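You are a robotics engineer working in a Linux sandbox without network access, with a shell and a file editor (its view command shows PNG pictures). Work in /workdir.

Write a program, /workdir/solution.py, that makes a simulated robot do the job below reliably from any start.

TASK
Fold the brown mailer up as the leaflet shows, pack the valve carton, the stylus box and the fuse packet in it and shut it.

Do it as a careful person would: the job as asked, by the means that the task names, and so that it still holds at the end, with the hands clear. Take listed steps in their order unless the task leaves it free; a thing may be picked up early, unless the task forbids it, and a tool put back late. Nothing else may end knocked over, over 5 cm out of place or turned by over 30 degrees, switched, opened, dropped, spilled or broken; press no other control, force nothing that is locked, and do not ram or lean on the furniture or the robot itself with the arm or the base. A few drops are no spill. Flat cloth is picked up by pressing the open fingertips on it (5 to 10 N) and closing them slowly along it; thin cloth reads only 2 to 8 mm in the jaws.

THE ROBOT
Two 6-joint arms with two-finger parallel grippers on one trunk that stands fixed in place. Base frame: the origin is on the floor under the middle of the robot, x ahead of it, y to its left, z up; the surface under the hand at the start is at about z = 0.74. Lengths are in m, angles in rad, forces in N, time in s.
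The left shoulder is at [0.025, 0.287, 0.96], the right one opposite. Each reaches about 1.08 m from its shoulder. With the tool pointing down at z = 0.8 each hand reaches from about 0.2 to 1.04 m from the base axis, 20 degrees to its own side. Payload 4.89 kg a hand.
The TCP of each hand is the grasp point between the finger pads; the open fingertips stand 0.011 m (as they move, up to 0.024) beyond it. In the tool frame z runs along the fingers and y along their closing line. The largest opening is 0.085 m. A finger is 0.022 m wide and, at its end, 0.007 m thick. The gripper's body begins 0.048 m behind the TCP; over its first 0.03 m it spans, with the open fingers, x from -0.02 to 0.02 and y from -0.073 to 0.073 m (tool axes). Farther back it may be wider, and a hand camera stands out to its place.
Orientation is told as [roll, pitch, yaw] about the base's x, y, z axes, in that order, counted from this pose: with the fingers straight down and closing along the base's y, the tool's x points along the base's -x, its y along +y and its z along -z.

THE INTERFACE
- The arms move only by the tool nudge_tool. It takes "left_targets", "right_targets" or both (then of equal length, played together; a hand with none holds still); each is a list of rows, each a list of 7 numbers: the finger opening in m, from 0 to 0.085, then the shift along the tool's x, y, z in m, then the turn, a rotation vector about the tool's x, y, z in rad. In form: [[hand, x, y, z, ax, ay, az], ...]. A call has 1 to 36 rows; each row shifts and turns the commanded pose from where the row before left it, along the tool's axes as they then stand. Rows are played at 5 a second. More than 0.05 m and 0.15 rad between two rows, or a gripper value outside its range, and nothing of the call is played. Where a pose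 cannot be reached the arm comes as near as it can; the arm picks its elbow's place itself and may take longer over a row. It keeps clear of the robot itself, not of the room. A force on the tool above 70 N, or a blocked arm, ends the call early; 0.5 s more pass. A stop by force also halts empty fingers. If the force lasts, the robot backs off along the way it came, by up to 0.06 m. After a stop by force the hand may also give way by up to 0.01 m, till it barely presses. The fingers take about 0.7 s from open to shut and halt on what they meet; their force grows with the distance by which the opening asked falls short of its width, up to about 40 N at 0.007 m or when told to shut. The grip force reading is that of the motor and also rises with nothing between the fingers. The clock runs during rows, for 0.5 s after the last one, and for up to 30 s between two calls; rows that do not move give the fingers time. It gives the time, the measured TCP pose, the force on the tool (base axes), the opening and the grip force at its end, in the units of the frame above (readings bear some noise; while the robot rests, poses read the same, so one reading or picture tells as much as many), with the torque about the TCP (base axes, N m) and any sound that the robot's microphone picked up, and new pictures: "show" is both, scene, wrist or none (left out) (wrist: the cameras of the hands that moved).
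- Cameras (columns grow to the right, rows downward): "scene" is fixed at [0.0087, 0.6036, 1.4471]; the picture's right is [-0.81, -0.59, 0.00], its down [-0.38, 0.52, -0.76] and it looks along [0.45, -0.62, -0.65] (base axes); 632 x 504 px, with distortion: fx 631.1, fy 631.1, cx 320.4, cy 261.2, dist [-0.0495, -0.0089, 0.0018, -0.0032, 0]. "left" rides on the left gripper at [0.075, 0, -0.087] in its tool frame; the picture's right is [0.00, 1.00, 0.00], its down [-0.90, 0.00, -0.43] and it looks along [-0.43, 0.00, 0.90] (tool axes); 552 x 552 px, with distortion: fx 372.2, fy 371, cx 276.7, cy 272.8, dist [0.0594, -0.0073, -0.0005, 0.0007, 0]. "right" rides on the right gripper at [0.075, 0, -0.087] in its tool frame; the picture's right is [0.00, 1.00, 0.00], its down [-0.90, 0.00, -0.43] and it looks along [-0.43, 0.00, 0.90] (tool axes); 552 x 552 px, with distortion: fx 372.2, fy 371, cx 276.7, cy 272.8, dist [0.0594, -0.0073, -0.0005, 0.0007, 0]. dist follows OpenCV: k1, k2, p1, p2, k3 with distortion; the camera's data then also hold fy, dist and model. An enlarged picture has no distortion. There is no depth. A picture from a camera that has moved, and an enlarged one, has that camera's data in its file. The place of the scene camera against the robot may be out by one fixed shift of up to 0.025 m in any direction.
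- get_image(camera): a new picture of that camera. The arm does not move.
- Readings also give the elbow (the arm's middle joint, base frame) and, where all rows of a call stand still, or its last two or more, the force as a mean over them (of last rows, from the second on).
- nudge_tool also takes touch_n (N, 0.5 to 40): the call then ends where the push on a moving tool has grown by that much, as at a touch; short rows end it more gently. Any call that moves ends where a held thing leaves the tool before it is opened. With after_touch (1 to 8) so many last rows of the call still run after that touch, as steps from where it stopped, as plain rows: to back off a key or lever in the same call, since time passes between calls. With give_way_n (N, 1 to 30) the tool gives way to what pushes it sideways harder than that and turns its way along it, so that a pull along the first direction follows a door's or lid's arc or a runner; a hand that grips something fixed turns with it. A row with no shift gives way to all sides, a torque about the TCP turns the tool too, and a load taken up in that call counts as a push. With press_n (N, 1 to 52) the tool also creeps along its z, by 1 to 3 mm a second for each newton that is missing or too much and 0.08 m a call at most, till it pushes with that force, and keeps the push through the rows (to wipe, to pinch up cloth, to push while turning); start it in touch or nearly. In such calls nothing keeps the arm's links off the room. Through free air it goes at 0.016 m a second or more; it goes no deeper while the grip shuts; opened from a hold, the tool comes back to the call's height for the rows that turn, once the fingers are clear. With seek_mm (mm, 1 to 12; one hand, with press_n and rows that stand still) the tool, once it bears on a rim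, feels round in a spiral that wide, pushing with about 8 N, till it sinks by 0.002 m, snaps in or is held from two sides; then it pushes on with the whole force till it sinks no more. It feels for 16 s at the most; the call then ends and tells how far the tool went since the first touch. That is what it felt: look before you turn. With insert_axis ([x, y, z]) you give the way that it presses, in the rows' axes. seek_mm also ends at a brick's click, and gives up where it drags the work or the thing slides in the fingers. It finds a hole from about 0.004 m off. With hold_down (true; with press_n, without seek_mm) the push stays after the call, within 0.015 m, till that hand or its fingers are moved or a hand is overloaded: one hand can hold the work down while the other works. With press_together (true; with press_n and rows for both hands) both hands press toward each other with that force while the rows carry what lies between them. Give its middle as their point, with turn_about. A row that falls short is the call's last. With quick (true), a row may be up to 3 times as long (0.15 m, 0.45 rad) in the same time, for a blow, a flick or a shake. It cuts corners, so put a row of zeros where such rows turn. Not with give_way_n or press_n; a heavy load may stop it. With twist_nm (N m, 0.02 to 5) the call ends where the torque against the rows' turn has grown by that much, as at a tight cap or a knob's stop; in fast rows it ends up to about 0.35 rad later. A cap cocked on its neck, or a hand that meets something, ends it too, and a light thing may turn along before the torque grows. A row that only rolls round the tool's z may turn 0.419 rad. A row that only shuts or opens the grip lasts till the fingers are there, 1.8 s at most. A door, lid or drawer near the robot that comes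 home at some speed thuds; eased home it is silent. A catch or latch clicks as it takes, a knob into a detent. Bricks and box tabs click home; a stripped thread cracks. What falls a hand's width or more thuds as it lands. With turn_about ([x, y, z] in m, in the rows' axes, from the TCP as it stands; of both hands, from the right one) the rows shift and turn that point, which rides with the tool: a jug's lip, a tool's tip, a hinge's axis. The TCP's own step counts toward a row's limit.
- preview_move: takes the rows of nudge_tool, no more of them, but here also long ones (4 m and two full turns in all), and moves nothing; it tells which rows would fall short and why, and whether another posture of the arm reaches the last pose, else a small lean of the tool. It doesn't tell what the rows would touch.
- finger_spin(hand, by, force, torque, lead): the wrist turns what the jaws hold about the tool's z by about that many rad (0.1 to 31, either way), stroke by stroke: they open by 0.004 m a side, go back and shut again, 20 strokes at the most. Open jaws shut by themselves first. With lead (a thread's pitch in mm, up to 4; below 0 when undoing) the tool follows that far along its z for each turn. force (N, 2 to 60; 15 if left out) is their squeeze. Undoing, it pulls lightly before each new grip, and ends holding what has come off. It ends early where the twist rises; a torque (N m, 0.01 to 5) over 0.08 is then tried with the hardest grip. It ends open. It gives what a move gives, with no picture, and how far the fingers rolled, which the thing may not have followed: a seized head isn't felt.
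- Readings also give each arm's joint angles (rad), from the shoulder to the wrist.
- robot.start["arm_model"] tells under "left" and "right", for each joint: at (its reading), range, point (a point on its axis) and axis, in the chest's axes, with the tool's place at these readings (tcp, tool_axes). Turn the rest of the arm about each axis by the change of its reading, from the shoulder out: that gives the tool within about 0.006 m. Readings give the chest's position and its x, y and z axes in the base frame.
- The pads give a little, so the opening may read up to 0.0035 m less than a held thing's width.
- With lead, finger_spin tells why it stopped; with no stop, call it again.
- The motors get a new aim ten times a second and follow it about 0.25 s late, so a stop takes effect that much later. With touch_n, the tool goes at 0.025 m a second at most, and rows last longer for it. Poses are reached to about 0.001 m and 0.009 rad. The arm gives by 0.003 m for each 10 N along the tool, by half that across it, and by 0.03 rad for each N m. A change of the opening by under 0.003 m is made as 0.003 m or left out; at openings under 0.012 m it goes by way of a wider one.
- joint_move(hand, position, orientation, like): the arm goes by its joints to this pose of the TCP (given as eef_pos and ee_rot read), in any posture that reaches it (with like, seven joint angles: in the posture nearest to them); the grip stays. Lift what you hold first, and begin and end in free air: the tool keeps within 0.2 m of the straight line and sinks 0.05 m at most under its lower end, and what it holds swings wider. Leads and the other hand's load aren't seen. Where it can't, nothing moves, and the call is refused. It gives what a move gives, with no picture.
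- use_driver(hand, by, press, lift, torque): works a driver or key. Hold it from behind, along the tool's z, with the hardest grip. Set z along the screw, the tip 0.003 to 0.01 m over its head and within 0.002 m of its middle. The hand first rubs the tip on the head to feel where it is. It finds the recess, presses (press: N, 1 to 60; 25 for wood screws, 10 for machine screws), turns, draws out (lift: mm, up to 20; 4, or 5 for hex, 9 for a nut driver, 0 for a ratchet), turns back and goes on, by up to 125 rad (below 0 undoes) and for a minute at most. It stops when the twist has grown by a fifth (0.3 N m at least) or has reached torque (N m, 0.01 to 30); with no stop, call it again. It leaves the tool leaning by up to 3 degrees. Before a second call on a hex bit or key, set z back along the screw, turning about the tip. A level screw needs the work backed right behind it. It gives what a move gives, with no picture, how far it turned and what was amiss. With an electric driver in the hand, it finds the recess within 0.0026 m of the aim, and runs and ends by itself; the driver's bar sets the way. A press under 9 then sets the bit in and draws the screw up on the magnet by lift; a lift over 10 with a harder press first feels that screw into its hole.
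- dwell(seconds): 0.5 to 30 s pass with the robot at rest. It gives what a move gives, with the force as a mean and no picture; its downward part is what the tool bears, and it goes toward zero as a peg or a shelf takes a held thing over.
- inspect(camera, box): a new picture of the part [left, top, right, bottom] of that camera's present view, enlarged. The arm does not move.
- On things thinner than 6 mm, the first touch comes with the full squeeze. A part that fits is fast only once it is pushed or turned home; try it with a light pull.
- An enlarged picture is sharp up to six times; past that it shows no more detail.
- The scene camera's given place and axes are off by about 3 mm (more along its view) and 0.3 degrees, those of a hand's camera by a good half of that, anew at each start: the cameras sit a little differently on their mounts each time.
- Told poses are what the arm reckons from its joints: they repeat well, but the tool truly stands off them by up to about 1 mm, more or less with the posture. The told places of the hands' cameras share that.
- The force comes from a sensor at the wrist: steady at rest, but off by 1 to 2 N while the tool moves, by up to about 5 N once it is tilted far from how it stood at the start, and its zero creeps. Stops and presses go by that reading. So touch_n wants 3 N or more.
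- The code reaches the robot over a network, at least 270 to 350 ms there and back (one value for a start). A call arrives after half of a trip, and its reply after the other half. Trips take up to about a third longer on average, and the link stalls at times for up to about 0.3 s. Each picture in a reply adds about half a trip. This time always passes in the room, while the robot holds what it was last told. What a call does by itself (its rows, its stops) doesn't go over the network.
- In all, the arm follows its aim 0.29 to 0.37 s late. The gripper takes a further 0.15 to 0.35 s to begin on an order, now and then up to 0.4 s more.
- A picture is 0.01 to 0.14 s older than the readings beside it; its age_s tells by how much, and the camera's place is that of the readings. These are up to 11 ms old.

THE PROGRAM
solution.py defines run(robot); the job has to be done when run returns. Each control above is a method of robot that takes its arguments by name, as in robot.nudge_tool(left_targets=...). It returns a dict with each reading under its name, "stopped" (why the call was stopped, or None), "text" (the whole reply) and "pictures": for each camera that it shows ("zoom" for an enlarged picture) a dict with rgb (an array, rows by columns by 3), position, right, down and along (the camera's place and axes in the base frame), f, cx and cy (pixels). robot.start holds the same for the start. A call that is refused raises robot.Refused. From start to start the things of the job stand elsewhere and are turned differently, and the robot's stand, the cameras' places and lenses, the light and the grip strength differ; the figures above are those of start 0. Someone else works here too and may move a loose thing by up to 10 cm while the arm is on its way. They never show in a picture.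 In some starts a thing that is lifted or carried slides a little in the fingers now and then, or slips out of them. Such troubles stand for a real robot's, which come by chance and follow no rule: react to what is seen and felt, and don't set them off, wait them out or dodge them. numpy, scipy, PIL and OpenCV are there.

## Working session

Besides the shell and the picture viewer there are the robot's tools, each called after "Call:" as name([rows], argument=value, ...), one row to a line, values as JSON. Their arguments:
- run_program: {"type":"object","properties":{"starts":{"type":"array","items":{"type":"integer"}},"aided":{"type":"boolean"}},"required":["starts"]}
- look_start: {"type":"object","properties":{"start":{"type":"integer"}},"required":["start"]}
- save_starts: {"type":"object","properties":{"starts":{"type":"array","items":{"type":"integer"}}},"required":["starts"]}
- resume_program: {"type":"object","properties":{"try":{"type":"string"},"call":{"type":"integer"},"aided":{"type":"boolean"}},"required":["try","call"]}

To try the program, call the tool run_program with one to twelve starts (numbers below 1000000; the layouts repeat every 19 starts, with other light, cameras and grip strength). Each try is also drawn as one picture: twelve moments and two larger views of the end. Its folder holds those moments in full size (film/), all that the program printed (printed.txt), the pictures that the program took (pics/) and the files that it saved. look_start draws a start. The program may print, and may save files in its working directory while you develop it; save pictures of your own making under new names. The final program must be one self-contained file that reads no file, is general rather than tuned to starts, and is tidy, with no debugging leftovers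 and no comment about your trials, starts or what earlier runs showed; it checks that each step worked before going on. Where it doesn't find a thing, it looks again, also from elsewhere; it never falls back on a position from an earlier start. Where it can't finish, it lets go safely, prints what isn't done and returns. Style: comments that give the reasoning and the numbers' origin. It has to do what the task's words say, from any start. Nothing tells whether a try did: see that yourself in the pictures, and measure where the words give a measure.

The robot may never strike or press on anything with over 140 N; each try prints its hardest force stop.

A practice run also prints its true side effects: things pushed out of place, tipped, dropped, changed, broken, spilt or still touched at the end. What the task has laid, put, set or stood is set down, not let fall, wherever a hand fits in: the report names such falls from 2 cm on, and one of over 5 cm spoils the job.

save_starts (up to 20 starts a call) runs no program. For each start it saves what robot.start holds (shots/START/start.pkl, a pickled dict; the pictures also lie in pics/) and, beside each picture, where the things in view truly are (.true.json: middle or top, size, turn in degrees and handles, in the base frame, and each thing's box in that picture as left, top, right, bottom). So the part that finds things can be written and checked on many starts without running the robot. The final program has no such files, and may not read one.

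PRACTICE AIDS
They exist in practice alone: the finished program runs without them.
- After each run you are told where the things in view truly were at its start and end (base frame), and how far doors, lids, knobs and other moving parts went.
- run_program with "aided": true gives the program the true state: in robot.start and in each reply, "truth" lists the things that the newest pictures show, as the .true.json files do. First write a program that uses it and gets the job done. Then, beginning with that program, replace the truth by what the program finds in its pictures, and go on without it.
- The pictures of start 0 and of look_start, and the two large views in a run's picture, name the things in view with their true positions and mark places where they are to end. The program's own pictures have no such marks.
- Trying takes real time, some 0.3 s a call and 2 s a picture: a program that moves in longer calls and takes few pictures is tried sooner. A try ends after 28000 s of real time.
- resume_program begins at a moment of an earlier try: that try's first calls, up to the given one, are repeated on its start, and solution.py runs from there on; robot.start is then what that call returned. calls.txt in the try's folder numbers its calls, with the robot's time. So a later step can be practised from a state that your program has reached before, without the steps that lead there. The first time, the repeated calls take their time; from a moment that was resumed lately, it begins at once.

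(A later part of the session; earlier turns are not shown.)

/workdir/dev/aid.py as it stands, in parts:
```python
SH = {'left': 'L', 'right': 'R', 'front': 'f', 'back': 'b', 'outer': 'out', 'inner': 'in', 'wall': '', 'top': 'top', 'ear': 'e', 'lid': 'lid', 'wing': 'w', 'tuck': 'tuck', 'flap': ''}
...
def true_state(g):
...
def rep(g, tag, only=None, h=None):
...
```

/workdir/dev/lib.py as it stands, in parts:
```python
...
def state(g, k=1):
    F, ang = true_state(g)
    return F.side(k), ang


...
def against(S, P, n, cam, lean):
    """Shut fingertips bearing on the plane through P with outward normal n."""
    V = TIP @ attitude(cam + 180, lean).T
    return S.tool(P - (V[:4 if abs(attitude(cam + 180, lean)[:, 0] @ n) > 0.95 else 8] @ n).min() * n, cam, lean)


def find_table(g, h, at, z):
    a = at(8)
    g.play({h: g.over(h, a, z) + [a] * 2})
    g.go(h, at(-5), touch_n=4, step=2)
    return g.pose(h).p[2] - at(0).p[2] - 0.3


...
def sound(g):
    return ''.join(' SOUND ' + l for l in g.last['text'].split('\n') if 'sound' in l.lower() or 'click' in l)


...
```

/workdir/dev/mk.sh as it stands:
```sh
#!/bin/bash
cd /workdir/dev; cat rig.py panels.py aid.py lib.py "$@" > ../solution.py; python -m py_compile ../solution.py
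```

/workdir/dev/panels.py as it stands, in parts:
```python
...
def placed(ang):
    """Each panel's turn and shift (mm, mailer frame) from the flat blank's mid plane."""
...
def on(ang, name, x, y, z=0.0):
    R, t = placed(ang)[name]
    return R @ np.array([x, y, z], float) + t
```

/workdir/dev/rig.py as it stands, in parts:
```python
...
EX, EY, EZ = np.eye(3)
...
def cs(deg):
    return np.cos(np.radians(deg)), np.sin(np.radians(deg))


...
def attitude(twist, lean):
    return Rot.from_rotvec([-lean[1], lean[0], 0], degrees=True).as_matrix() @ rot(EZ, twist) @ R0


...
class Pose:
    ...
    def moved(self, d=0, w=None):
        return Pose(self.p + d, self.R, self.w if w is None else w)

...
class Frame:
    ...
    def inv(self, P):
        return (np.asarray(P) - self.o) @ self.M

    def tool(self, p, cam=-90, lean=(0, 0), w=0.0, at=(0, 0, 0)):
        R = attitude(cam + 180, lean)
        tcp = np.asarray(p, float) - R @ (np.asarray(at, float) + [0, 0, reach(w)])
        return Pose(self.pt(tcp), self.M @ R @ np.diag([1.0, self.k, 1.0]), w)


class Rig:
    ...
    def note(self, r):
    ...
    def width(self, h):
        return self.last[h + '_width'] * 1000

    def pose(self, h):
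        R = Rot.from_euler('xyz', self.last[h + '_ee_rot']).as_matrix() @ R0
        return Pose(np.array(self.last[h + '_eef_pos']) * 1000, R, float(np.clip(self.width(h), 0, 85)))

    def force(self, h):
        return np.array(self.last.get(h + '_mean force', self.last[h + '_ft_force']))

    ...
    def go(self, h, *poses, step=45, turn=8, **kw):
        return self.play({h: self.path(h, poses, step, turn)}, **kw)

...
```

Call:
resume_program(try="025_start2", call=46, aided=true)

```text
start 2: the program ran to its end; ended at 151 s after 8 calls; force stops 0; side effects: spares box is still touched; picture: runs/029_start2/film.png
truly, at the start (base frame, m): brown mailer middle [0.479, -0.013, 0.741], turned -82.0 degrees; valve carton middle [0.555, 0.313, 0.752], turned 87.0 degrees; brown mailer inside top [0.483, -0.012, 0.743], turned -82.0 degrees; stylus box middle [0.491, -0.282, 0.749], turned 95.0 degrees; fuse packet middle [0.405, -0.304, 0.748], turned -67.0 degrees; brown mailer right inner wall middle [0.506, -0.192, 0.741], turned to -0.0 degrees (shut 90.0, open 0.0); brown mailer right wall top middle [0.502, -0.161, 0.741], turned to -0.0 degrees (shut 90.0, open 0.0); brown mailer right back ear middle [0.573, -0.107, 0.741], turned to 0.0 degrees (shut 90.0, open 0.0); brown mailer right lid wing middle [0.652, -0.086, 0.741], turned to 0.0 degrees (shut 90.0, open 0.0); brown mailer right outer wall middle [0.497, -0.129, 0.741], turned to -0.0 degrees (shut 90.0, open 0.0); brown mailer left inner wall middle [0.453, 0.167, 0.741], turned to -0.0 degrees (shut 90.0, open 0.0); brown mailer left wall top middle [0.457, 0.136, 0.741], turned to -0.0 degrees (shut 90.0, open 0.0); brown mailer left back ear middle [0.542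, 0.105, 0.741], turned to 0.0 degrees (shut 90.0, open 0.0); brown mailer left outer wall middle [0.462, 0.104, 0.741], turned to -0.0 degrees (shut 90.0, open 0.0); brown mailer left lid wing middle [0.623, 0.108, 0.741], turned to 0.0 degrees (shut 90.0, open 0.0); brown mailer left front ear middle [0.385, 0.082, 0.741], turned to -0.0 degrees (shut 90.0, open 0.0)
truly, at the end (base frame, m): brown mailer middle [0.5, -0.004, 0.741], turned -84.0 degrees; valve carton middle [0.555, 0.313, 0.752], turned 87.0 degrees; brown mailer inside top [0.504, -0.003, 0.743], turned -84.0 degrees; stylus box middle [0.491, -0.282, 0.749], turned 95.0 degrees; fuse packet middle [0.405, -0.304, 0.748], turned -67.0 degrees; brown mailer left outer wall middle [0.488, 0.113, 0.742], turned to 0.2 degrees (shut 90.0, open 0.0); brown mailer left back ear middle [0.555, 0.11, 0.765], turned to -1.1 degrees (shut 90.0, open 0.0); brown mailer back wall middle [0.567, 0.004, 0.766], turned to 58.0 degrees (shut 90.0, open 0.0); brown mailer left front ear middle [0.424, 0.096, 0.766], turned to -0.8 degrees (shut 90.0, open 0.0); brown mailer left wall top middle [0.484, 0.145, 0.742], turned to -0.7 degrees (shut 90.0, open 0.0); brown mailer front wall middle [0.435, -0.011, 0.767], turned to 61.8 degrees (shut 90.0, open 0.0); brown mailer right front ear middle [0.465, -0.095, 0.776], turned to 84.1 degrees (shut 90.0, open 0.0); brown mailer left inner wall middle [0.481, 0.177, 0.742], turned to 0.6 degrees (shut 90.0, open 0.0); brown mailer left lid wing middle [0.597, 0.106, 0.834], turned to -0.0 degrees (shut 90.0, open 0.0); brown mailer right inner wall middle [0.519, -0.184, 0.743], turned to 1.1 degrees (shut 90.0, open 0.0); brown mailer right wall top middle [0.516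, -0.153, 0.742], turned to 1.1 degrees (shut 90.0, open 0.0)
truly, parts that move: brown mailer right inner wall turns from 90 (shut) to 0 (open) degrees: -0 at the start, -0 to 1.1 on the way, 1.1 at the end; brown mailer right wall top turns from 90 (shut) to 0 (open) degrees: -0 at the start, -0.1 to 1.1 on the way, 1.1 at the end; brown mailer right back ear turns from 90 (shut) to 0 (open) degrees: 0 at the start, 0 to 83.9 on the way, 83.9 at the end; brown mailer right lid wing turns from 90 (shut) to 0 (open) degrees: 0 at the start, 0 to 0 on the way, 0 at the end; brown mailer right outer wall turns from 90 (shut) to 0 (open) degrees: -0 at the start, -0 to 0.1 on the way, -0 at the end; brown mailer left inner wall turns from 90 (shut) to 0 (open) degrees: -0 at the start, -0 to 0.6 on the way, 0.6 at the end; brown mailer left wall top turns from 90 (shut) to 0 (open) degrees: -0 at the start, -0.7 to -0 on the way, -0.7 at the end; brown mailer left back ear turns from 90 (shut) to 0 (open) degrees: 0 at the start, -1.2 to 0 on the way, -1.1 at the end
[2] start: Rbe=84 b=58 f=62
[5] pre -0.1: Rfe=84 b=58 f=62 | d -0.1,0.7,0.4 F[ 1 -5  2]
[6] S20: Rfe=84 b=58 f=62 F[-1  0  0]
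[7] S55: Rbe=84 Rfe=84 b=58 f=62 F[-1  0  0]
[8] rest: Rfe=84 b=58 f=62
```

```bash
cd /workdir/dev; cat > j2.py <<'EOF'

def repf(g, tag, h, only):
    out = {''.join(SH[w] for w in n.split()[2:]): t['now'] for n, t in g.seen.items() if 'now' in t}
    F, _ = true_state(g)
    e = F.inv(g.pose(h).p) - F.inv(g.cmd[h].p)
    print(f'[{g.calls}] {tag}', ' '.join(f'{k}={out[k]:.1f}' for k in only.split() if k in out), 'F', np.round(g.force(h) @ F.M, 1), 'e', np.round(e, 1), f'w {g.width(h):.1f}', np.round(F.o[:2], 1), round(F.yaw, 1))


def side_lift(g, k=1):
    S, ang = state(g, k); h = S.near
    def lift(t, out, dz=0):
        b = min(7, t / 2)
        E = on({'right outer wall': t, 'right wall top': b, 'right inner wall': b}, 'right inner wall', 196, -47.1, -T / 2)
        return S.tool(E - EY * out + EZ * dz, 0, (0, -np.interp(t, [0, 12, 50], [3.5, 12, 25])), 50, at=(0, 25, 0))
    dz = find_table(g, h, lambda z: lift(0, 7, z), 100)
    for o in (6, 1, -1, -3, -5, -7):
        p = lift(0, o, dz)
        g.go(h, p, p, p, step=4); repf(g, f'pre {o}', h, 'Rout Rtop Rin')
    for u in (0.5, 1, 2, 3, 5, 8, 12, 18, 25):
        p = lift(u, -7, dz)
        g.go(h, p, p, p); repf(g, f'S{u}', h, 'Rout Rtop Rin')


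def run(robot):
    g = Rig(robot)
    g.cmd['left'].w = g.cmd['right'].w = 0
    g.note(robot.get_image(camera='right'))
    S, ang = state(g)
    g.go('right', S.tool([220, 0, 200], 0, (20, 0)), show='wrist'); rep(g, 'start')
    side_lift(g)
EOF
./mk.sh j2.py
```

```text
(no output)
```

Call:
resume_program(try="025_start2", call=46, aided=true)

```text
start 2: the program ran to its end; ended at 166 s after 19 calls; force stops 0; side effects: spares box is still touched; picture: runs/030_start2/film.png
truly, at the start (base frame, m): brown mailer middle [0.479, -0.013, 0.741], turned -82.0 degrees; valve carton middle [0.555, 0.313, 0.752], turned 87.0 degrees; brown mailer inside top [0.483, -0.012, 0.743], turned -82.0 degrees; stylus box middle [0.491, -0.282, 0.749], turned 95.0 degrees; fuse packet middle [0.405, -0.304, 0.748], turned -67.0 degrees; brown mailer right inner wall middle [0.506, -0.192, 0.741], turned to -0.0 degrees (shut 90.0, open 0.0); brown mailer right wall top middle [0.502, -0.161, 0.741], turned to -0.0 degrees (shut 90.0, open 0.0); brown mailer right back ear middle [0.573, -0.107, 0.741], turned to 0.0 degrees (shut 90.0, open 0.0); brown mailer right lid wing middle [0.652, -0.086, 0.741], turned to 0.0 degrees (shut 90.0, open 0.0); brown mailer right outer wall middle [0.497, -0.129, 0.741], turned to -0.0 degrees (shut 90.0, open 0.0); brown mailer left inner wall middle [0.453, 0.167, 0.741], turned to -0.0 degrees (shut 90.0, open 0.0); brown mailer left wall top middle [0.457, 0.136, 0.741], turned to -0.0 degrees (shut 90.0, open 0.0); brown mailer left back ear middle [0.542, 0.105, 0.741], turned to 0.0 degrees (shut 90.0, open 0.0); brown mailer left outer wall middle [0.462, 0.104, 0.741], turned to -0.0 degrees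 (shut 90.0, open 0.0); brown mailer left lid wing middle [0.623, 0.108, 0.741], turned to 0.0 degrees (shut 90.0, open 0.0); brown mailer left front ear middle [0.385, 0.082, 0.741], turned to -0.0 degrees (shut 90.0, open 0.0)
truly, at the end (base frame, m): brown mailer middle [0.501, -0.003, 0.741], turned -83.0 degrees; valve carton middle [0.555, 0.313, 0.752], turned 87.0 degrees; brown mailer inside top [0.505, -0.003, 0.743], turned -83.0 degrees; stylus box middle [0.491, -0.282, 0.749], turned 95.0 degrees; fuse packet middle [0.405, -0.304, 0.748], turned -67.0 degrees; brown mailer left outer wall middle [0.487, 0.113, 0.742], turned to 0.2 degrees (shut 90.0, open 0.0); brown mailer left back ear middle [0.554, 0.111, 0.765], turned to -1.1 degrees (shut 90.0, open 0.0); brown mailer back wall middle [0.568, 0.004, 0.766], turned to 58.0 degrees (shut 90.0, open 0.0); brown mailer right inner wall middle [0.522, -0.184, 0.743], turned to 1.1 degrees (shut 90.0, open 0.0); brown mailer left front ear middle [0.424, 0.096, 0.766], turned to -0.8 degrees (shut 90.0, open 0.0); brown mailer right wall top middle [0.519, -0.152, 0.742], turned to 0.9 degrees (shut 90.0, open 0.0); brown mailer left wall top middle [0.483, 0.145, 0.742], turned to -0.7 degrees (shut 90.0, open 0.0); brown mailer front wall middle [0.436, -0.011, 0.767], turned to 61.9 degrees (shut 90.0, open 0.0); brown mailer right front ear middle [0.467, -0.095, 0.776], turned to 84.1 degrees (shut 90.0, open 0.0); brown mailer right outer wall middle [0.515, -0.12, 0.741], turned to -0.0 degrees (shut 90.0, open 0.0); brown mailer left inner wall middle [0.48, 0.177, 0.742], turned to 0.6 degrees (shut 90.0, open 0.0)
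truly, parts that move: brown mailer right inner wall turns from 90 (shut) to 0 (open) degrees: -0 at the start, -0 to 1.1 on the way, 1.1 at the end; brown mailer right wall top turns from 90 (shut) to 0 (open) degrees: -0 at the start, -0.1 to 1.7 on the way, 0.9 at the end; brown mailer right back ear turns from 90 (shut) to 0 (open) degrees: 0 at the start, 0 to 83.9 on the way, 83.9 at the end; brown mailer right lid wing turns from 90 (shut) to 0 (open) degrees: 0 at the start, 0 to 0 on the way, 0 at the end; brown mailer right outer wall turns from 90 (shut) to 0 (open) degrees: -0 at the start, -0 to 6.7 on the way, -0 at the end; brown mailer left inner wall turns from 90 (shut) to 0 (open) degrees: -0 at the start, -0 to 0.6 on the way, 0.6 at the end; brown mailer left wall top turns from 90 (shut) to 0 (open) degrees: -0 at the start, -0.7 to -0 on the way, -0.7 at the end; brown mailer left back ear turns from 90 (shut) to 0 (open) degrees: 0 at the start, -1.2 to 0 on the way, -1.1 at the end
[2] start: Rbe=84 Rfe=84 b=58 f=62
[5] pre 6 Rout=0.1 Rtop=-0.1 Rin=-0.0 F [-0.1  0.   2.2] e [0.5 0.3 0.6] w 50.4 [499.1  -3.7] -84.5
[6] pre 1 Rout=0.1 Rtop=-0.1 Rin=-0.0 F [ 0.2 -2.3  3.1] e [ 0.3 -0.7  0.2] w 50.8 [499.1  -3.7] -84.5
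[7] pre -1 Rout=0.1 Rtop=-0.1 Rin=-0.0 F [-0.4 -2.3  3.1] e [ 0.5 -0.8  0.5] w 50.8 [499.1  -3.7] -84.5
[8] pre -3 Rout=0.0 Rtop=-0.1 Rin=0.0 F [ 1.3 -4.6  3.4] e [ 0.2 -1.2  0.2] w 51.2 [499.1  -3.7] -84.5
[9] pre -5 Rout=0.0 Rtop=-0.1 Rin=0.1 F [ 0.5 -6.7  4. ] e [ 0.3 -1.6 -0. ] w 51.6 [499.9  -3.6] -84.1
[10] pre -7 Rout=0.0 Rtop=-0.1 Rin=0.1 F [ 2.5 -5.7  2.1] e [ 0.3 -1.4  0.1] w 51.2 [500.4  -3.5] -83.8
[11] S0.5 Rout=0.1 Rtop=-0.1 Rin=0.1 F [ 1.2 -4.1 -0.2] e [ 0.4 -1.1 -1.1] w 51.2 [500.6  -3.4] -83.6
[12] S1 Rout=1.0 Rtop=-0.1 Rin=0.1 F [ 1.1 -3.7 -0.3] e [ 0.6 -0.7 -0.7] w 50.8 [500.8  -3.4] -83.5
[13] S2 Rout=2.6 Rtop=0.0 Rin=0.1 F [ 0.3 -2.8 -0.5] e [ 0.5 -0.6 -0.3] w 50.8 [500.8  -3.4] -83.4
[14] S3 Rout=4.1 Rtop=0.7 Rin=0.2 F [-0.  -2.5 -0.6] e [ 0.5 -0.1 -0.2] w 50.8 [501.   -3.4] -83.3
[15] S5 Rout=6.7 Rtop=1.7 Rin=1.1 F [ 0.5 -3.1 -0.9] e [0.  0.1 0.1] w 50.8 [501.   -3.3] -83.3
[16] S8 Rout=-0.0 Rtop=0.9 Rin=1.1 F [-0.2 -0.2 -0.2] e [0.4 0.1 0. ] w 50.4 [501.   -3.4] -83.3
[17] S12 Rout=-0.0 Rtop=0.9 Rin=1.1 F [-0.2 -0.3 -0.1] e [ 0.4 -0.2 -0.2] w 50.4 [501.   -3.4] -83.3
[18] S18 Rout=-0.0 Rtop=0.9 Rin=1.1 F [-0.5 -0.3  0.3] e [ 0.2 -0.3 -0.4] w 50.4 [501.   -3.5] -83.3
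[19] S25 Rout=-0.0 Rtop=0.9 Rin=1.1 F [-0.5 -0.2  0.2] e [ 0.  -0.2 -0.3] w 50.4 [501.   -3.5] -83.3
```

```bash
cd /workdir/dev; cat >> lib.py <<'EOF'


def repf(g, tag, h, only):
    out = {''.join(SH[w] for w in n.split()[2:]): t['now'] for n, t in g.seen.items() if 'now' in t}
    F, _ = true_state(g)
    F0 = getattr(g, 'F0', F); g.F0 = F
    d = F0.inv(F.o)
    mv = f' | d {d[0]:.1f},{d[1]:.1f},{F.yaw - F0.yaw:.1f}' if np.hypot(*d[:2]) > 0.7 or abs(F.yaw - F0.yaw) > 0.4 else ''
    print(f'[{g.calls}] {tag}', ' '.join(f'{k}={out[k]:.0f}' for k in only.split() if k in out), 'F', np.round(g.force(h) @ F.M, 1), f'w {g.width(h):.0f}' + mv + sound(g))
EOF
cat > j3.py <<'EOF'

def side_lift(g, k=1):
    S, ang = state(g, k); h = S.near
    def at(t, pre, dz):
        c, s = cs(t)
        return against(S, np.array([88.2 + (123.8 - pre) * c, 0, (123.8 - pre) * s + dz]), EX, 0, (0, 0))
    dz = find_table(g, h, lambda z: at(0, -7, z), 100)
    p = at(0, 3, dz)
    g.go(h, at(0, -6, dz), p, p, step=4); repf(g, f'pre {dz:.1f}', h, 'Rout Rtop Rin')
    for ts in ((2, 5, 9, 14), (20, 27, 34), (41, 48, 55), (62, 70)):
        P = [at(t, 3 + 3.5 * min(1, t / 30), dz) for t in ts]
        g.go(h, *P, P[-1]); repf(g, f'S{ts[-1]}', h, 'Rout Rtop Rin')
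    g.go(h, at(60, 4, 0), at(50, 2, 0), at(42, -2, 0), at(38, -20, 0), step=20, show='wrist'); rep(g, 'rest')


def side_roll(g, k=1):
    S, ang = state(g, k); h = S.near
    sd = ('right', 'left')[k < 0]
    E = on({n.replace(sd, 'right'): v for n, v in ang.items() if sd in n}, 'right inner wall', 209, 0, -T / 2)
    def at(x, z, lean, w):
        return S.tool([x, 0, z], -90, (lean, 0), w, at=(0, w / 2, 0))
    g.go(h, at(E[0] + 45, E[2] + 20, 0, 56), at(E[0] + 35, E[2] - 20, 10, 56), at(E[0] + 14, E[2] - 20, 10, 56), show='both')
    for wp in ((168, 70, 15, 56), (138, 90, 15, 56), (100, 103, 15, 56), (85, 103, 15, 56), (72, 100, 15, 56), (60, 94, 15, 56), (48, 85, 15, 56), (40, 72, 15, 56), (38, 58, 12, 54), (40, 44, 6, 52), (42, 28, 0, 50),
               (52, 25, 0, 39), (62, 25, 0, 28), (72, 25, 0, 18), (80, 25, 0, 9), (85, 25, 0, 0), (85, 18, 0, 0)):
        p = at(*wp)
        g.go(h, p, p, step=8); repf(g, str(np.round(wp).astype(int)), h, 'Rout Rtop Rin Rbe Rfe b f')
    g.go(h, at(70, 18, 0, 30), at(70, 18, 0, 30), at(70, 18, 0, 30), at(70, 120, 0, 30), show='both'); rep(g, 'rest')


def run(robot):
    g = Rig(robot)
    g.cmd['left'].w = g.cmd['right'].w = 0
    g.note(robot.get_image(camera='right'))
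    S, ang = state(g)
    g.go('right', S.tool([220, 0, 200], 0, (20, 0)), show='wrist'); rep(g, 'start')
    side_lift(g)
    side_roll(g)
EOF
./mk.sh j3.py
```

```text
(no output)
```

Call:
resume_program(try="025_start2", call=46, aided=true)

```text
start 2: the program ran to its end; ended at 194 s after 30 calls; force stops 0; side effects: spares box is still touched; picture: runs/031_start2/film.png
truly, at the start (base frame, m): brown mailer middle [0.479, -0.013, 0.741], turned -82.0 degrees; valve carton middle [0.555, 0.313, 0.752], turned 87.0 degrees; brown mailer inside top [0.483, -0.012, 0.743], turned -82.0 degrees; stylus box middle [0.491, -0.282, 0.749], turned 95.0 degrees; fuse packet middle [0.405, -0.304, 0.748], turned -67.0 degrees; brown mailer right inner wall middle [0.506, -0.192, 0.741], turned to -0.0 degrees (shut 90.0, open 0.0); brown mailer right wall top middle [0.502, -0.161, 0.741], turned to -0.0 degrees (shut 90.0, open 0.0); brown mailer right back ear middle [0.573, -0.107, 0.741], turned to 0.0 degrees (shut 90.0, open 0.0); brown mailer right lid wing middle [0.652, -0.086, 0.741], turned to 0.0 degrees (shut 90.0, open 0.0); brown mailer right outer wall middle [0.497, -0.129, 0.741], turned to -0.0 degrees (shut 90.0, open 0.0); brown mailer left inner wall middle [0.453, 0.167, 0.741], turned to -0.0 degrees (shut 90.0, open 0.0); brown mailer left wall top middle [0.457, 0.136, 0.741], turned to -0.0 degrees (shut 90.0, open 0.0); brown mailer left back ear middle [0.542, 0.105, 0.741], turned to 0.0 degrees (shut 90.0, open 0.0); brown mailer left outer wall middle [0.462, 0.104, 0.741], turned to -0.0 degrees (shut 90.0, open 0.0); brown mailer left lid wing middle [0.623, 0.108, 0.741], turned to 0.0 degrees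 (shut 90.0, open 0.0); brown mailer left front ear middle [0.385, 0.082, 0.741], turned to -0.0 degrees (shut 90.0, open 0.0)
truly, at the end (base frame, m): brown mailer middle [0.499, -0.004, 0.741], turned -84.0 degrees; valve carton middle [0.555, 0.313, 0.752], turned 87.0 degrees; brown mailer inside top [0.503, -0.003, 0.743], turned -84.0 degrees; stylus box middle [0.491, -0.282, 0.749], turned 95.0 degrees; fuse packet middle [0.405, -0.304, 0.748], turned -67.0 degrees; brown mailer left outer wall middle [0.488, 0.113, 0.742], turned to 0.2 degrees (shut 90.0, open 0.0); brown mailer left back ear middle [0.555, 0.11, 0.765], turned to -1.1 degrees (shut 90.0, open 0.0); brown mailer back wall middle [0.566, 0.003, 0.766], turned to 58.0 degrees (shut 90.0, open 0.0); brown mailer left front ear middle [0.424, 0.097, 0.766], turned to -0.8 degrees (shut 90.0, open 0.0); brown mailer left wall top middle [0.485, 0.146, 0.742], turned to -0.7 degrees (shut 90.0, open 0.0); brown mailer front wall middle [0.435, -0.01, 0.767], turned to 61.9 degrees (shut 90.0, open 0.0); brown mailer right front ear middle [0.463, -0.095, 0.776], turned to 84.1 degrees (shut 90.0, open 0.0); brown mailer right back ear middle [0.555, -0.086, 0.777], turned to 83.8 degrees (shut 90.0, open 0.0); brown mailer right lid wing middle [0.616, -0.091, 0.834], turned to 1.2 degrees (shut 90.0, open 0.0); brown mailer left inner wall middle [0.482, 0.177, 0.742], turned to 0.6 degrees (shut 90.0, open 0.0); brown mailer left lid wing middle [0.598, 0.104, 0.834], turned to -0.0 degrees (shut 90.0, open 0.0)
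truly, parts that move: brown mailer right inner wall turns from 90 (shut) to 0 (open) degrees: -0 at the start, -1.2 to 12.8 on the way, -1.1 at the end; brown mailer right wall top turns from 90 (shut) to 0 (open) degrees: -0 at the start, -0.1 to 13 on the way, 3 at the end; brown mailer right back ear turns from 90 (shut) to 0 (open) degrees: 0 at the start, 0 to 83.9 on the way, 83.8 at the end; brown mailer right lid wing turns from 90 (shut) to 0 (open) degrees: 0 at the start, 0 to 1.3 on the way, 1.2 at the end; brown mailer right outer wall turns from 90 (shut) to 0 (open) degrees: -0 at the start, -0 to 0.8 on the way, -0 at the end; brown mailer left inner wall turns from 90 (shut) to 0 (open) degrees: -0 at the start, -0 to 0.6 on the way, 0.6 at the end; brown mailer left wall top turns from 90 (shut) to 0 (open) degrees: -0 at the start, -0.7 to -0 on the way, -0.7 at the end; brown mailer left back ear turns from 90 (shut) to 0 (open) degrees: 0 at the start, -1.2 to 0 on the way, -1.1 at the end
[2] start: Rbe=84 Rfe=84 b=58 f=62
[5] pre -0.3 Rout=0 Rtop=-0 Rin=-0 F [ 9.1 -0.7  2.1] w 0
[6] S14 Rout=1 Rtop=13 Rin=13 F [ 5.8 -1.4  1. ] w 0
[7] S34 Rout=-0 Rtop=3 Rin=-1 F [ 0.4  0.3 -0.7] w 0
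[8] S55 Rtop=3 Rin=-1 F [ 0.4 -0.2 -0.2] w 0
[9] S70  F [ 0.5 -0.3 -0.4] w 0
[10] rest: Rtop=3 b=58 f=62
(resume)
[13] [168  70  15  56] Rout=-0 Rtop=3 Rin=-1 b=58 f=62 F [-0.7  0.3 -0.7] w 56
[14] [138  90  15  56] Rout=-0 Rtop=3 Rin=-1 Rbe=84 Rfe=84 b=58 f=62 F [-0.5 -0.2 -0.9] w 56
[15] [100 103  15  56] Rout=-0 Rtop=3 Rbe=84 Rfe=84 b=58 f=62 F [-0.6  0.4 -0.7] w 56
[16] [ 85 103  15  56] Rout=-0 Rtop=3 Rbe=84 Rfe=84 b=58 f=62 F [-0.6 -0.2 -0.6] w 56
[17] [ 72 100  15  56] Rout=-0 Rtop=3 Rbe=84 Rfe=84 b=58 f=62 F [-0.6  0.5 -0.4] w 56
[18] [60 94 15 56] Rout=-0 Rtop=3 Rbe=84 Rfe=84 b=58 f=62 F [-0.6 -0.1 -0.4] w 56
[19] [48 85 15 56] Rout=-0 Rtop=3 Rbe=84 Rfe=84 b=58 f=62 F [-0.5  0.3 -0.2] w 56
[20] [40 72 15 56] Rout=-0 Rtop=3 Rbe=84 Rfe=84 b=58 f=62 F [-1.1  0.2 -0.4] w 56
[21] [38 58 12 54] Rout=-0 Rtop=3 Rbe=84 Rfe=84 b=58 f=62 F [-0.6 -0.1 -0.1] w 56
[22] [40 44  6 52] Rout=-0 Rtop=3 Rbe=84 Rfe=84 b=58 f=62 F [-0.2  0.1 -0.1] w 53
[23] [42 28  0 50] Rout=-0 Rtop=3 Rbe=84 Rfe=84 b=58 f=62 F [-0.2 -0.2  0.2] w 50
[24] [52 25  0 39] Rout=-0 Rtop=3 Rin=-1 Rbe=84 Rfe=84 b=58 f=62 F [-0.3 -0.2 -0.3] w 39
[25] [62 25  0 28] Rout=-0 Rtop=3 Rin=-1 Rbe=84 Rfe=84 b=58 f=62 F [-0.6 -0.   0. ] w 28
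[26] [72 25  0 18] Rout=-0 Rtop=3 Rin=-1 Rbe=84 Rfe=84 b=58 f=62 F [-0.5 -0.2  0. ] w 18
[27] [80 25  0  9] Rout=-0 Rtop=3 Rin=-1 Rbe=84 Rfe=84 b=58 f=62 F [-0.4  0.3  0. ] w 9
[28] [85 25  0  0] Rout=-0 Rtop=3 Rin=-1 Rbe=84 Rfe=84 b=58 f=62 F [-0.6 -0.2  0. ] w 0
[29] [85 18  0  0] Rout=-0 Rtop=3 Rin=-1 Rbe=84 Rfe=84 b=58 f=62 F [-0.3  0.   0.4] w 0
[30] rest: Rbe=84 Rfe=84 b=58 f=62
```

```bash
cd /workdir/dev; python - <<'EOF'
s=open('j3.py').read()
a=s.index('def side_lift'); b=s.index('def side_roll')
s=s[:a]+'''def side_lift(g, k=1):
    S, ang = state(g, k); h = S.near
    def at(x, z, lean=0, up=0):
        return S.tool([x, 0, z], 0, (lean, 0), 0, at=(-11, 0, -up))
    dz = find_table(g, h, lambda z: at(219, z), 100)
    p = at(209, dz)
    g.go(h, at(218, dz), p, p, step=4); repf(g, f'pre {dz:.1f}', h, 'Rout Rtop Rin')
    P = [at(209 - z * z / 155, z + dz) for z in (4, 9, 15, 22, 28, 33)]
    g.go(h, *P, P[-1]); repf(g, 'up', h, 'Rout Rtop Rin')
    g.go(h, *[at(209 - z * z / 155 + o, z + dz) for z, o in ((27, 0), (21, .5), (15, 1), (11, 2), (8, 4), (6, 8))], at(220, 3), at(220, dz), show='wrist'); repf(g, 'down', h, 'Rout Rtop Rin')
    def arc(t, r, lean):
        c, s = cs(t)
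        return at(88.2 + r * c, r * s + dz, lean, 10)
    for ts in (((4.8, 122, 0), (4.8, 120.5, 0)), ((8, 120, 3), (12, 120, 12), (16, 119.5, 22), (21, 119, 32)), ((28, 118, 40), (35, 116, 45), (42, 114, 45)), ((50, 112, 45), (60, 112, 45), (70, 112, 45), (80, 112, 45))):
        P = [arc(*t) for t in ts]
        g.go(h, *P, P[-1]); repf(g, f'S{ts[-1]}', h, 'Rout Rtop Rin')
    g.go(h, *[arc(t, 112, 45) for t in (70, 60, 50, 40, 30)], arc(28, 150, 45), step=20, show='wrist'); rep(g, 'rest')


'''+s[b:]
s=s.replace("    side_roll(g)\n","")
open('j3.py','w').write(s)
EOF
./mk.sh j3.py
```

```text
(no output)
```

Call:
resume_program(try="025_start2", call=46, aided=true)

```text
start 2: the program ran to its end; ended at 159 s after 12 calls; force stops 0; side effects: spares box is still touched; picture: runs/032_start2/film.png
truly, at the start (base frame, m): brown mailer middle [0.479, -0.013, 0.741], turned -82.0 degrees; valve carton middle [0.555, 0.313, 0.752], turned 87.0 degrees; brown mailer inside top [0.483, -0.012, 0.743], turned -82.0 degrees; stylus box middle [0.491, -0.282, 0.749], turned 95.0 degrees; fuse packet middle [0.405, -0.304, 0.748], turned -67.0 degrees; brown mailer right inner wall middle [0.506, -0.192, 0.741], turned to -0.0 degrees (shut 90.0, open 0.0); brown mailer right wall top middle [0.502, -0.161, 0.741], turned to -0.0 degrees (shut 90.0, open 0.0); brown mailer right back ear middle [0.573, -0.107, 0.741], turned to 0.0 degrees (shut 90.0, open 0.0); brown mailer right lid wing middle [0.652, -0.086, 0.741], turned to 0.0 degrees (shut 90.0, open 0.0); brown mailer right outer wall middle [0.497, -0.129, 0.741], turned to -0.0 degrees (shut 90.0, open 0.0); brown mailer left inner wall middle [0.453, 0.167, 0.741],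 turned to -0.0 degrees (shut 90.0, open 0.0); brown mailer left wall top middle [0.457, 0.136, 0.741], turned to -0.0 degrees (shut 90.0, open 0.0); brown mailer left back ear middle [0.542, 0.105, 0.741], turned to 0.0 degrees (shut 90.0, open 0.0); brown mailer left outer wall middle [0.462, 0.104, 0.741], turned to -0.0 degrees (shut 90.0, open 0.0); brown mailer left lid wing middle [0.623, 0.108, 0.741], turned to 0.0 degrees (shut 90.0, open 0.0); brown mailer left front ear middle [0.385, 0.082, 0.741], turned to -0.0 degrees (shut 90.0, open 0.0)
truly, at the end (base frame, m): brown mailer middle [0.499, -0.003, 0.741], turned -84.0 degrees; valve carton middle [0.555, 0.313, 0.752], turned 87.0 degrees; brown mailer inside top [0.503, -0.003, 0.743], turned -84.0 degrees; stylus box middle [0.491, -0.282, 0.749], turned 95.0 degrees; fuse packet middle [0.405, -0.304, 0.748], turned -67.0 degrees; brown mailer left outer wall middle [0.488, 0.114, 0.742], turned to 0.2 degrees (shut 90.0, open 0.0); brown mailer left back ear middle [0.555, 0.11, 0.765], turned to -1.1 degrees (shut 90.0, open 0.0); brown mailer right inner wall middle [0.515, -0.164, 0.798], turned to 1.4 degrees (shut 90.0, open 0.0); brown mailer back wall middle [0.566, 0.003, 0.766], turned to 58.0 degrees (shut 90.0, open 0.0); brown mailer left front ear middle [0.424, 0.097, 0.766], turned to -0.8 degrees (shut 90.0, open 0.0); brown mailer left wall top middle [0.485, 0.146, 0.742], turned to -0.7 degrees (shut 90.0, open 0.0); brown mailer front wall middle [0.435, -0.01, 0.767], turned to 61.9 degrees (shut 90.0, open 0.0); brown mailer right wall top middle [0.513, -0.14, 0.778], turned to 1.3 degrees (shut 90.0, open 0.0); brown mailer left inner wall middle [0.482, 0.177, 0.742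], turned to 0.6 degrees (shut 90.0, open 0.0); brown mailer left lid wing middle [0.598, 0.105, 0.834], turned to -0.0 degrees (shut 90.0, open 0.0); brown mailer lid middle [0.607, 0.007, 0.833], turned to 0.6 degrees (shut 90.0, open 0.0)
truly, parts that move: brown mailer right inner wall turns from 90 (shut) to 0 (open) degrees: -0 at the start, -0 to 14.5 on the way, 1.4 at the end; brown mailer right wall top turns from 90 (shut) to 0 (open) degrees: -0 at the start, -0.1 to 14.7 on the way, 1.3 at the end; brown mailer right back ear turns from 90 (shut) to 0 (open) degrees: 0 at the start, 0 to 83.9 on the way, 83.9 at the end; brown mailer right lid wing turns from 90 (shut) to 0 (open) degrees: 0 at the start, 0 to 0 on the way, 0 at the end; brown mailer right outer wall turns from 90 (shut) to 0 (open) degrees: -0 at the start, -0 to 78.1 on the way, 78.1 at the end; brown mailer left inner wall turns from 90 (shut) to 0 (open) degrees: -0 at the start, -0 to 0.6 on the way, 0.6 at the end; brown mailer left wall top turns from 90 (shut) to 0 (open) degrees: -0 at the start, -0.7 to -0 on the way, -0.7 at the end; brown mailer left back ear turns from 90 (shut) to 0 (open) degrees: 0 at the start, -1.2 to 0 on the way, -1.1 at the end
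[2] start: Rbe=84 Rfe=84 b=58 f=62
[5] pre -0.3 Rout=0 Rtop=-0 Rin=-0 F [10.2 -1.1  2.7] w 0
[6] up Rout=1 Rtop=15 Rin=14 F [ 5.8 -0.5  1.1] w 0
[7] down Rout=1 Rtop=1 Rin=1 F [-0.7 -0.4  0.7] w 0
[8] S(4.8, 120.5, 0) Rout=1 Rtop=1 Rin=1 F [10.5 -0.7  2.3] w 0
[9] S(21, 119, 32) Rout=14 Rtop=9 Rin=8 F [-1.1  0.9 -1.6] w 0
[10] S(42, 114, 45) Rout=34 Rtop=9 Rin=8 F [-1.   1.3 -1.3] w 0
[11] S(80, 112, 45) Rout=78 Rtop=7 Rin=6 F [-0.9  1.  -1.2] w 0
[12] rest: b=58 f=62
```

```bash
cd /workdir/dev; tail -3 ../runs/032_start2/calls.txt | cut -c1-200; python - <<'EOF'
s=open('j3.py').read()
a=s.index('def run')
open('lib.py','a').write('\n'+s[:a])
open('j4.py','w').write('''
def run(robot):
    g = Rig(robot)
    g.cmd['left'].w = g.cmd['right'].w = 0
    g.note(robot.get_image(camera='right'))
    S, ang = state(g)
    g.go('right', S.tool([240, 0, 200], 0, (20, 0)), show='wrist'); rep(g, 'start')
    side_roll(g)
''')
EOF
./mk.sh j4.py
```

```text
56 154.7 s nudge_tool
57 156.7 s nudge_tool
58 159.1 s nudge_tool
```

Call:
resume_program(try="032_start2", call=58, aided=true)

```text
start 2: the program ran to its end; ended at 203 s after 21 calls; force stops 1, the hardest at 70 N; side effects: spares box is still touched; picture: runs/033_start2/film.png
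truly, at the start (base frame, m): brown mailer middle [0.479, -0.013, 0.741], turned -82.0 degrees; valve carton middle [0.555, 0.313, 0.752], turned 87.0 degrees; brown mailer inside top [0.483, -0.012, 0.743], turned -82.0 degrees; stylus box middle [0.491, -0.282, 0.749], turned 95.0 degrees; fuse packet middle [0.405, -0.304, 0.748], turned -67.0 degrees; brown mailer right inner wall middle [0.506, -0.192, 0.741], turned to -0.0 degrees (shut 90.0, open 0.0); brown mailer right wall top middle [0.502, -0.161, 0.741], turned to -0.0 degrees (shut 90.0, open 0.0); brown mailer right back ear middle [0.573, -0.107, 0.741], turned to 0.0 degrees (shut 90.0, open 0.0); brown mailer right lid wing middle [0.652, -0.086, 0.741], turned to 0.0 degrees (shut 90.0, open 0.0); brown mailer right outer wall middle [0.497, -0.129, 0.741], turned to -0.0 degrees (shut 90.0, open 0.0); brown mailer left inner wall middle [0.453, 0.167, 0.741], turned to -0.0 degrees (shut 90.0, open 0.0); brown mailer left wall top middle [0.457, 0.136, 0.741], turned to -0.0 degrees (shut 90.0, open 0.0); brown mailer left back ear middle [0.542, 0.105, 0.741], turned to 0.0 degrees (shut 90.0, open 0.0); brown mailer left outer wall middle [0.462, 0.104, 0.741], turned to -0.0 degrees (shut 90.0, open 0.0); brown mailer left lid wing middle [0.623, 0.108, 0.741], turned to 0.0 degrees (shut 90.0, open 0.0); brown mailer left front ear middle [0.385, 0.082, 0.741], turned to -0.0 degrees (shut 90.0, open 0.0)
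truly, at the end (base frame, m): brown mailer middle [0.503, -0.014, 0.741], turned -84.0 degrees; valve carton middle [0.555, 0.313, 0.752], turned 87.0 degrees; brown mailer inside top [0.507, -0.013, 0.743], turned -84.0 degrees; stylus box middle [0.491, -0.282, 0.749], turned 95.0 degrees; fuse packet middle [0.405, -0.304, 0.748], turned -67.0 degrees; brown mailer left outer wall middle [0.49, 0.103, 0.742], turned to 0.7 degrees (shut 90.0, open 0.0); brown mailer left back ear middle [0.557, 0.1, 0.765], turned to -0.8 degrees (shut 90.0, open 0.0); brown mailer right inner wall middle [0.513, -0.109, 0.815], turned to 65.0 degrees (shut 90.0, open 0.0); brown mailer left wall top middle [0.487, 0.135, 0.742], turned to 0.5 degrees (shut 90.0, open 0.0); brown mailer left front ear middle [0.426, 0.086, 0.765], turned to -0.6 degrees (shut 90.0, open 0.0); brown mailer back wall middle [0.569, -0.007, 0.766], turned to 58.4 degrees (shut 90.0, open 0.0); brown mailer right wall top middle [0.515, -0.132, 0.795], turned to 20.0 degrees (shut 90.0, open 0.0); brown mailer front wall middle [0.437, -0.021, 0.766], turned to 59.1 degrees (shut 90.0, open 0.0); brown mailer left inner wall middle [0.484, 0.167, 0.743], turned to 0.3 degrees (shut 90.0, open 0.0); brown mailer right front ear middle [0.466, -0.105, 0.777], turned to 84.2 degrees (shut 90.0, open 0.0); brown mailer right back ear middle [0.559, -0.096, 0.777], turned to 83.9 degrees (shut 90.0, open 0.0)
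truly, parts that move: brown mailer right inner wall turns from 90 (shut) to 0 (open) degrees: -0 at the start, -0 to 115.8 on the way, 65 at the end; brown mailer right wall top turns from 90 (shut) to 0 (open) degrees: -0 at the start, -0.1 to 60.1 on the way, 20 at the end; brown mailer right back ear turns from 90 (shut) to 0 (open) degrees: 0 at the start, 0 to 115.5 on the way, 83.9 at the end; brown mailer right lid wing turns from 90 (shut) to 0 (open) degrees: 0 at the start, 0 to 0 on the way, 0 at the end; brown mailer right outer wall turns from 90 (shut) to 0 (open) degrees: -0 at the start, -0 to 103.7 on the way, 90.2 at the end; brown mailer left inner wall turns from 90 (shut) to 0 (open) degrees: -0 at the start, -0 to 0.6 on the way, 0.3 at the end; brown mailer left wall top turns from 90 (shut) to 0 (open) degrees: -0 at the start, -0.7 to 0.5 on the way, 0.5 at the end; brown mailer left back ear turns from 90 (shut) to 0 (open) degrees: 0 at the start, -1.2 to 0 on the way, -0.8 at the end
[2] start: Rbe=84 Rfe=84 b=58 f=62
STOP stopped in row 15 (right hand): the force on the tool passed its limit at 70 N (the readings are from after the stop); the commanded pose is now the measured one
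[4] [168  70  15  56] Rout=52 Rtop=2 Rin=2 b=58 f=62 F [-0.4 -0.3 -0.8] w 56
[5] [138  90  15  56] Rout=67 Rtop=4 Rin=3 Rbe=84 Rfe=84 b=58 f=62 F [-0.3 -0.3 -1. ] w 56
[6] [100 103  15  56] Rout=85 Rtop=6 Rin=5 Rbe=87 Rfe=87 b=58 f=62 F [ 0.1  0.9 -0.5] w 56
[7] [ 85 103  15  56] Rout=92 Rtop=7 Rin=6 Rbe=92 Rfe=92 b=58 f=62 F [-0.   0.7 -0.5] w 56
[8] [ 72 100  15  56] Rout=97 Rtop=8 Rin=8 Rbe=103 Rfe=105 b=58 f=62 F [0.  0.4 0. ] w 56
[9] [60 94 15 56] Rout=100 Rtop=13 Rin=11 Rbe=109 Rfe=112 b=58 f=62 F [ 0.5 -0.2  1.2] w 56
[10] [48 85 15 56] Rout=102 Rtop=26 Rin=13 Rbe=114 Rfe=118 b=58 f=61 F [0.2 0.6 1.3] w 56
[11] [40 72 15 56] Rout=102 Rtop=46 Rin=13 Rbe=114 Rfe=118 b=57 f=60 F [-0.1  1.2  1.3] w 56
[12] [38 58 12 54] Rout=101 Rtop=60 Rin=22 Rbe=114 Rfe=115 b=57 f=60 F [-1.5  0.2  2.6] w 54
[13] [40 44  6 52] Rout=104 Rtop=42 Rin=57 Rbe=116 Rfe=122 b=58 f=60 F [-2.1 -1.4 10.1] w 52
SHORT right 12 14 []
[14] [42 28  0 50] Rout=102 Rtop=19 Rin=86 Rbe=112 Rfe=116 b=56 f=58 F [-5.7 -2.5 25.4] w 57 | d 8.1,1.6,0.2
SHORT right 15 15 []
[15] [52 25  0 39] Rout=101 Rtop=8 Rin=98 Rbe=109 Rfe=113 b=56 f=58 F [-13.6  -1.5  28.8] w 56
SHORT right 14 16 []
[16] [62 25  0 28] Rout=99 Rtop=4 Rin=106 Rbe=105 Rfe=108 b=55 f=58 F [-10.3  -1.8  28.3] w 53 | d 2.7,0.1,-0.1
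SHORT right 14 17 []
[17] [72 25  0 18] Rout=90 Rtop=-0 Rin=116 Rbe=89 Rfe=94 b=54 f=57 F [-3.6 -2.6 29.1] w 53
SHORT right 9 18 []
[18] [80 25  0  9] Rout=89 Rtop=23 Rin=115 Rbe=89 Rfe=89 b=55 f=58 F [ 0.5  0.2 19.2] w 42
SHORT right 10 19 []
[19] [85 25  0  0] Rout=89 Rtop=30 Rin=114 Rbe=89 Rfe=89 b=56 f=58 F [ 6.7  1.1 18.8] w 36
SHORT right 17 20 []
[20] [85 18  0  0] Rout=90 Rtop=36 Rin=112 Rbe=90 Rfe=91 b=57 f=59 F [15.4 -3.8 36.2] w 25
[21] rest: Rbe=84 Rfe=84 Rin=65 Rtop=20 b=58 f=59 | d -0.3,0.9,0.3
```

```bash
cd /workdir/dev; cat > j4.py <<'EOF'

FINGER = np.array([(0, 0, 0), (0, 7, 0), (0, 12, -6)], float)


def side_roll(g, k=1):
    S, ang = state(g, k); h = S.near
    def at(c1, c2, c3, s, lean, out=0):
        a = {'right outer wall': c1, 'right wall top': c2, 'right inner wall': c3}
        n = -placed(a)['right inner wall'][0][:, 2]
        P = on(a, 'right inner wall', 153.2 + s, 0, -T / 2 - out)
        V = FINGER @ attitude(90, (lean, 0)).T
        P = P - V[np.argmin(V @ n)]
        w = float(np.clip(91 - P[0], 0, 60)) if c1 + c2 + c3 > 200 else 60
        return S.tool(P, -90, (lean, 0), w, at=(0, w / 2, 0))
    g.go(h, at(35, 0, 0, 46, 25).moved(S.M @ [50, 0, 40]), at(30, 0, 0, 46, 25).moved(S.M @ [50, 0, 0]), at(35, 0, 0, 46, 25), show='both')
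    for wp in ((50, 3, 3, 46, 20), (70, 5, 5, 46, 15), (90, 7, 6, 48, 10), (100, 15, 12, 50, 5), (102, 30, 13, 50, 0), (101, 45, 13, 50, 0), (96, 62, 13, 50, 0), (90, 80, 13, 43, 0), (88, 96, 15, 43, 0),
               (88, 98, 30, 43, 0), (88, 98, 45, 43, 0), (88, 95, 62, 43, 0), (89, 85, 82, 43, 0), (90, 80, 94, 43, 0), (90, 85, 94, 43, 0)):
        p = at(*wp)
        g.go(h, p, p, step=8); repf(g, str(wp[:3]), h, 'Rout Rtop Rin Rbe Rfe b f')
    for z in (16, 13, 10):
        p = S.tool([85, 0, z], -90, (0, 0), 8)
        g.go(h, p, p, p, step=8); repf(g, f'z {z}', h, 'Rout Rtop Rin Rbe Rfe b f')
    at = lambda z: S.tool([85, 0, z], -90, (0, 0), 30)
    g.go(h, at(14), at(14), at(14), at(120), show='both'); rep(g, 'rest')


def run(robot):
    g = Rig(robot)
    g.cmd['left'].w = g.cmd['right'].w = 0
    g.note(robot.get_image(camera='right'))
    S, ang = state(g)
    g.go('right', S.tool([240, 0, 200], 0, (20, 0)), show='wrist'); rep(g, 'start')
    side_roll(g)
EOF
./mk.sh j4.py
```

```text
(no output)
```

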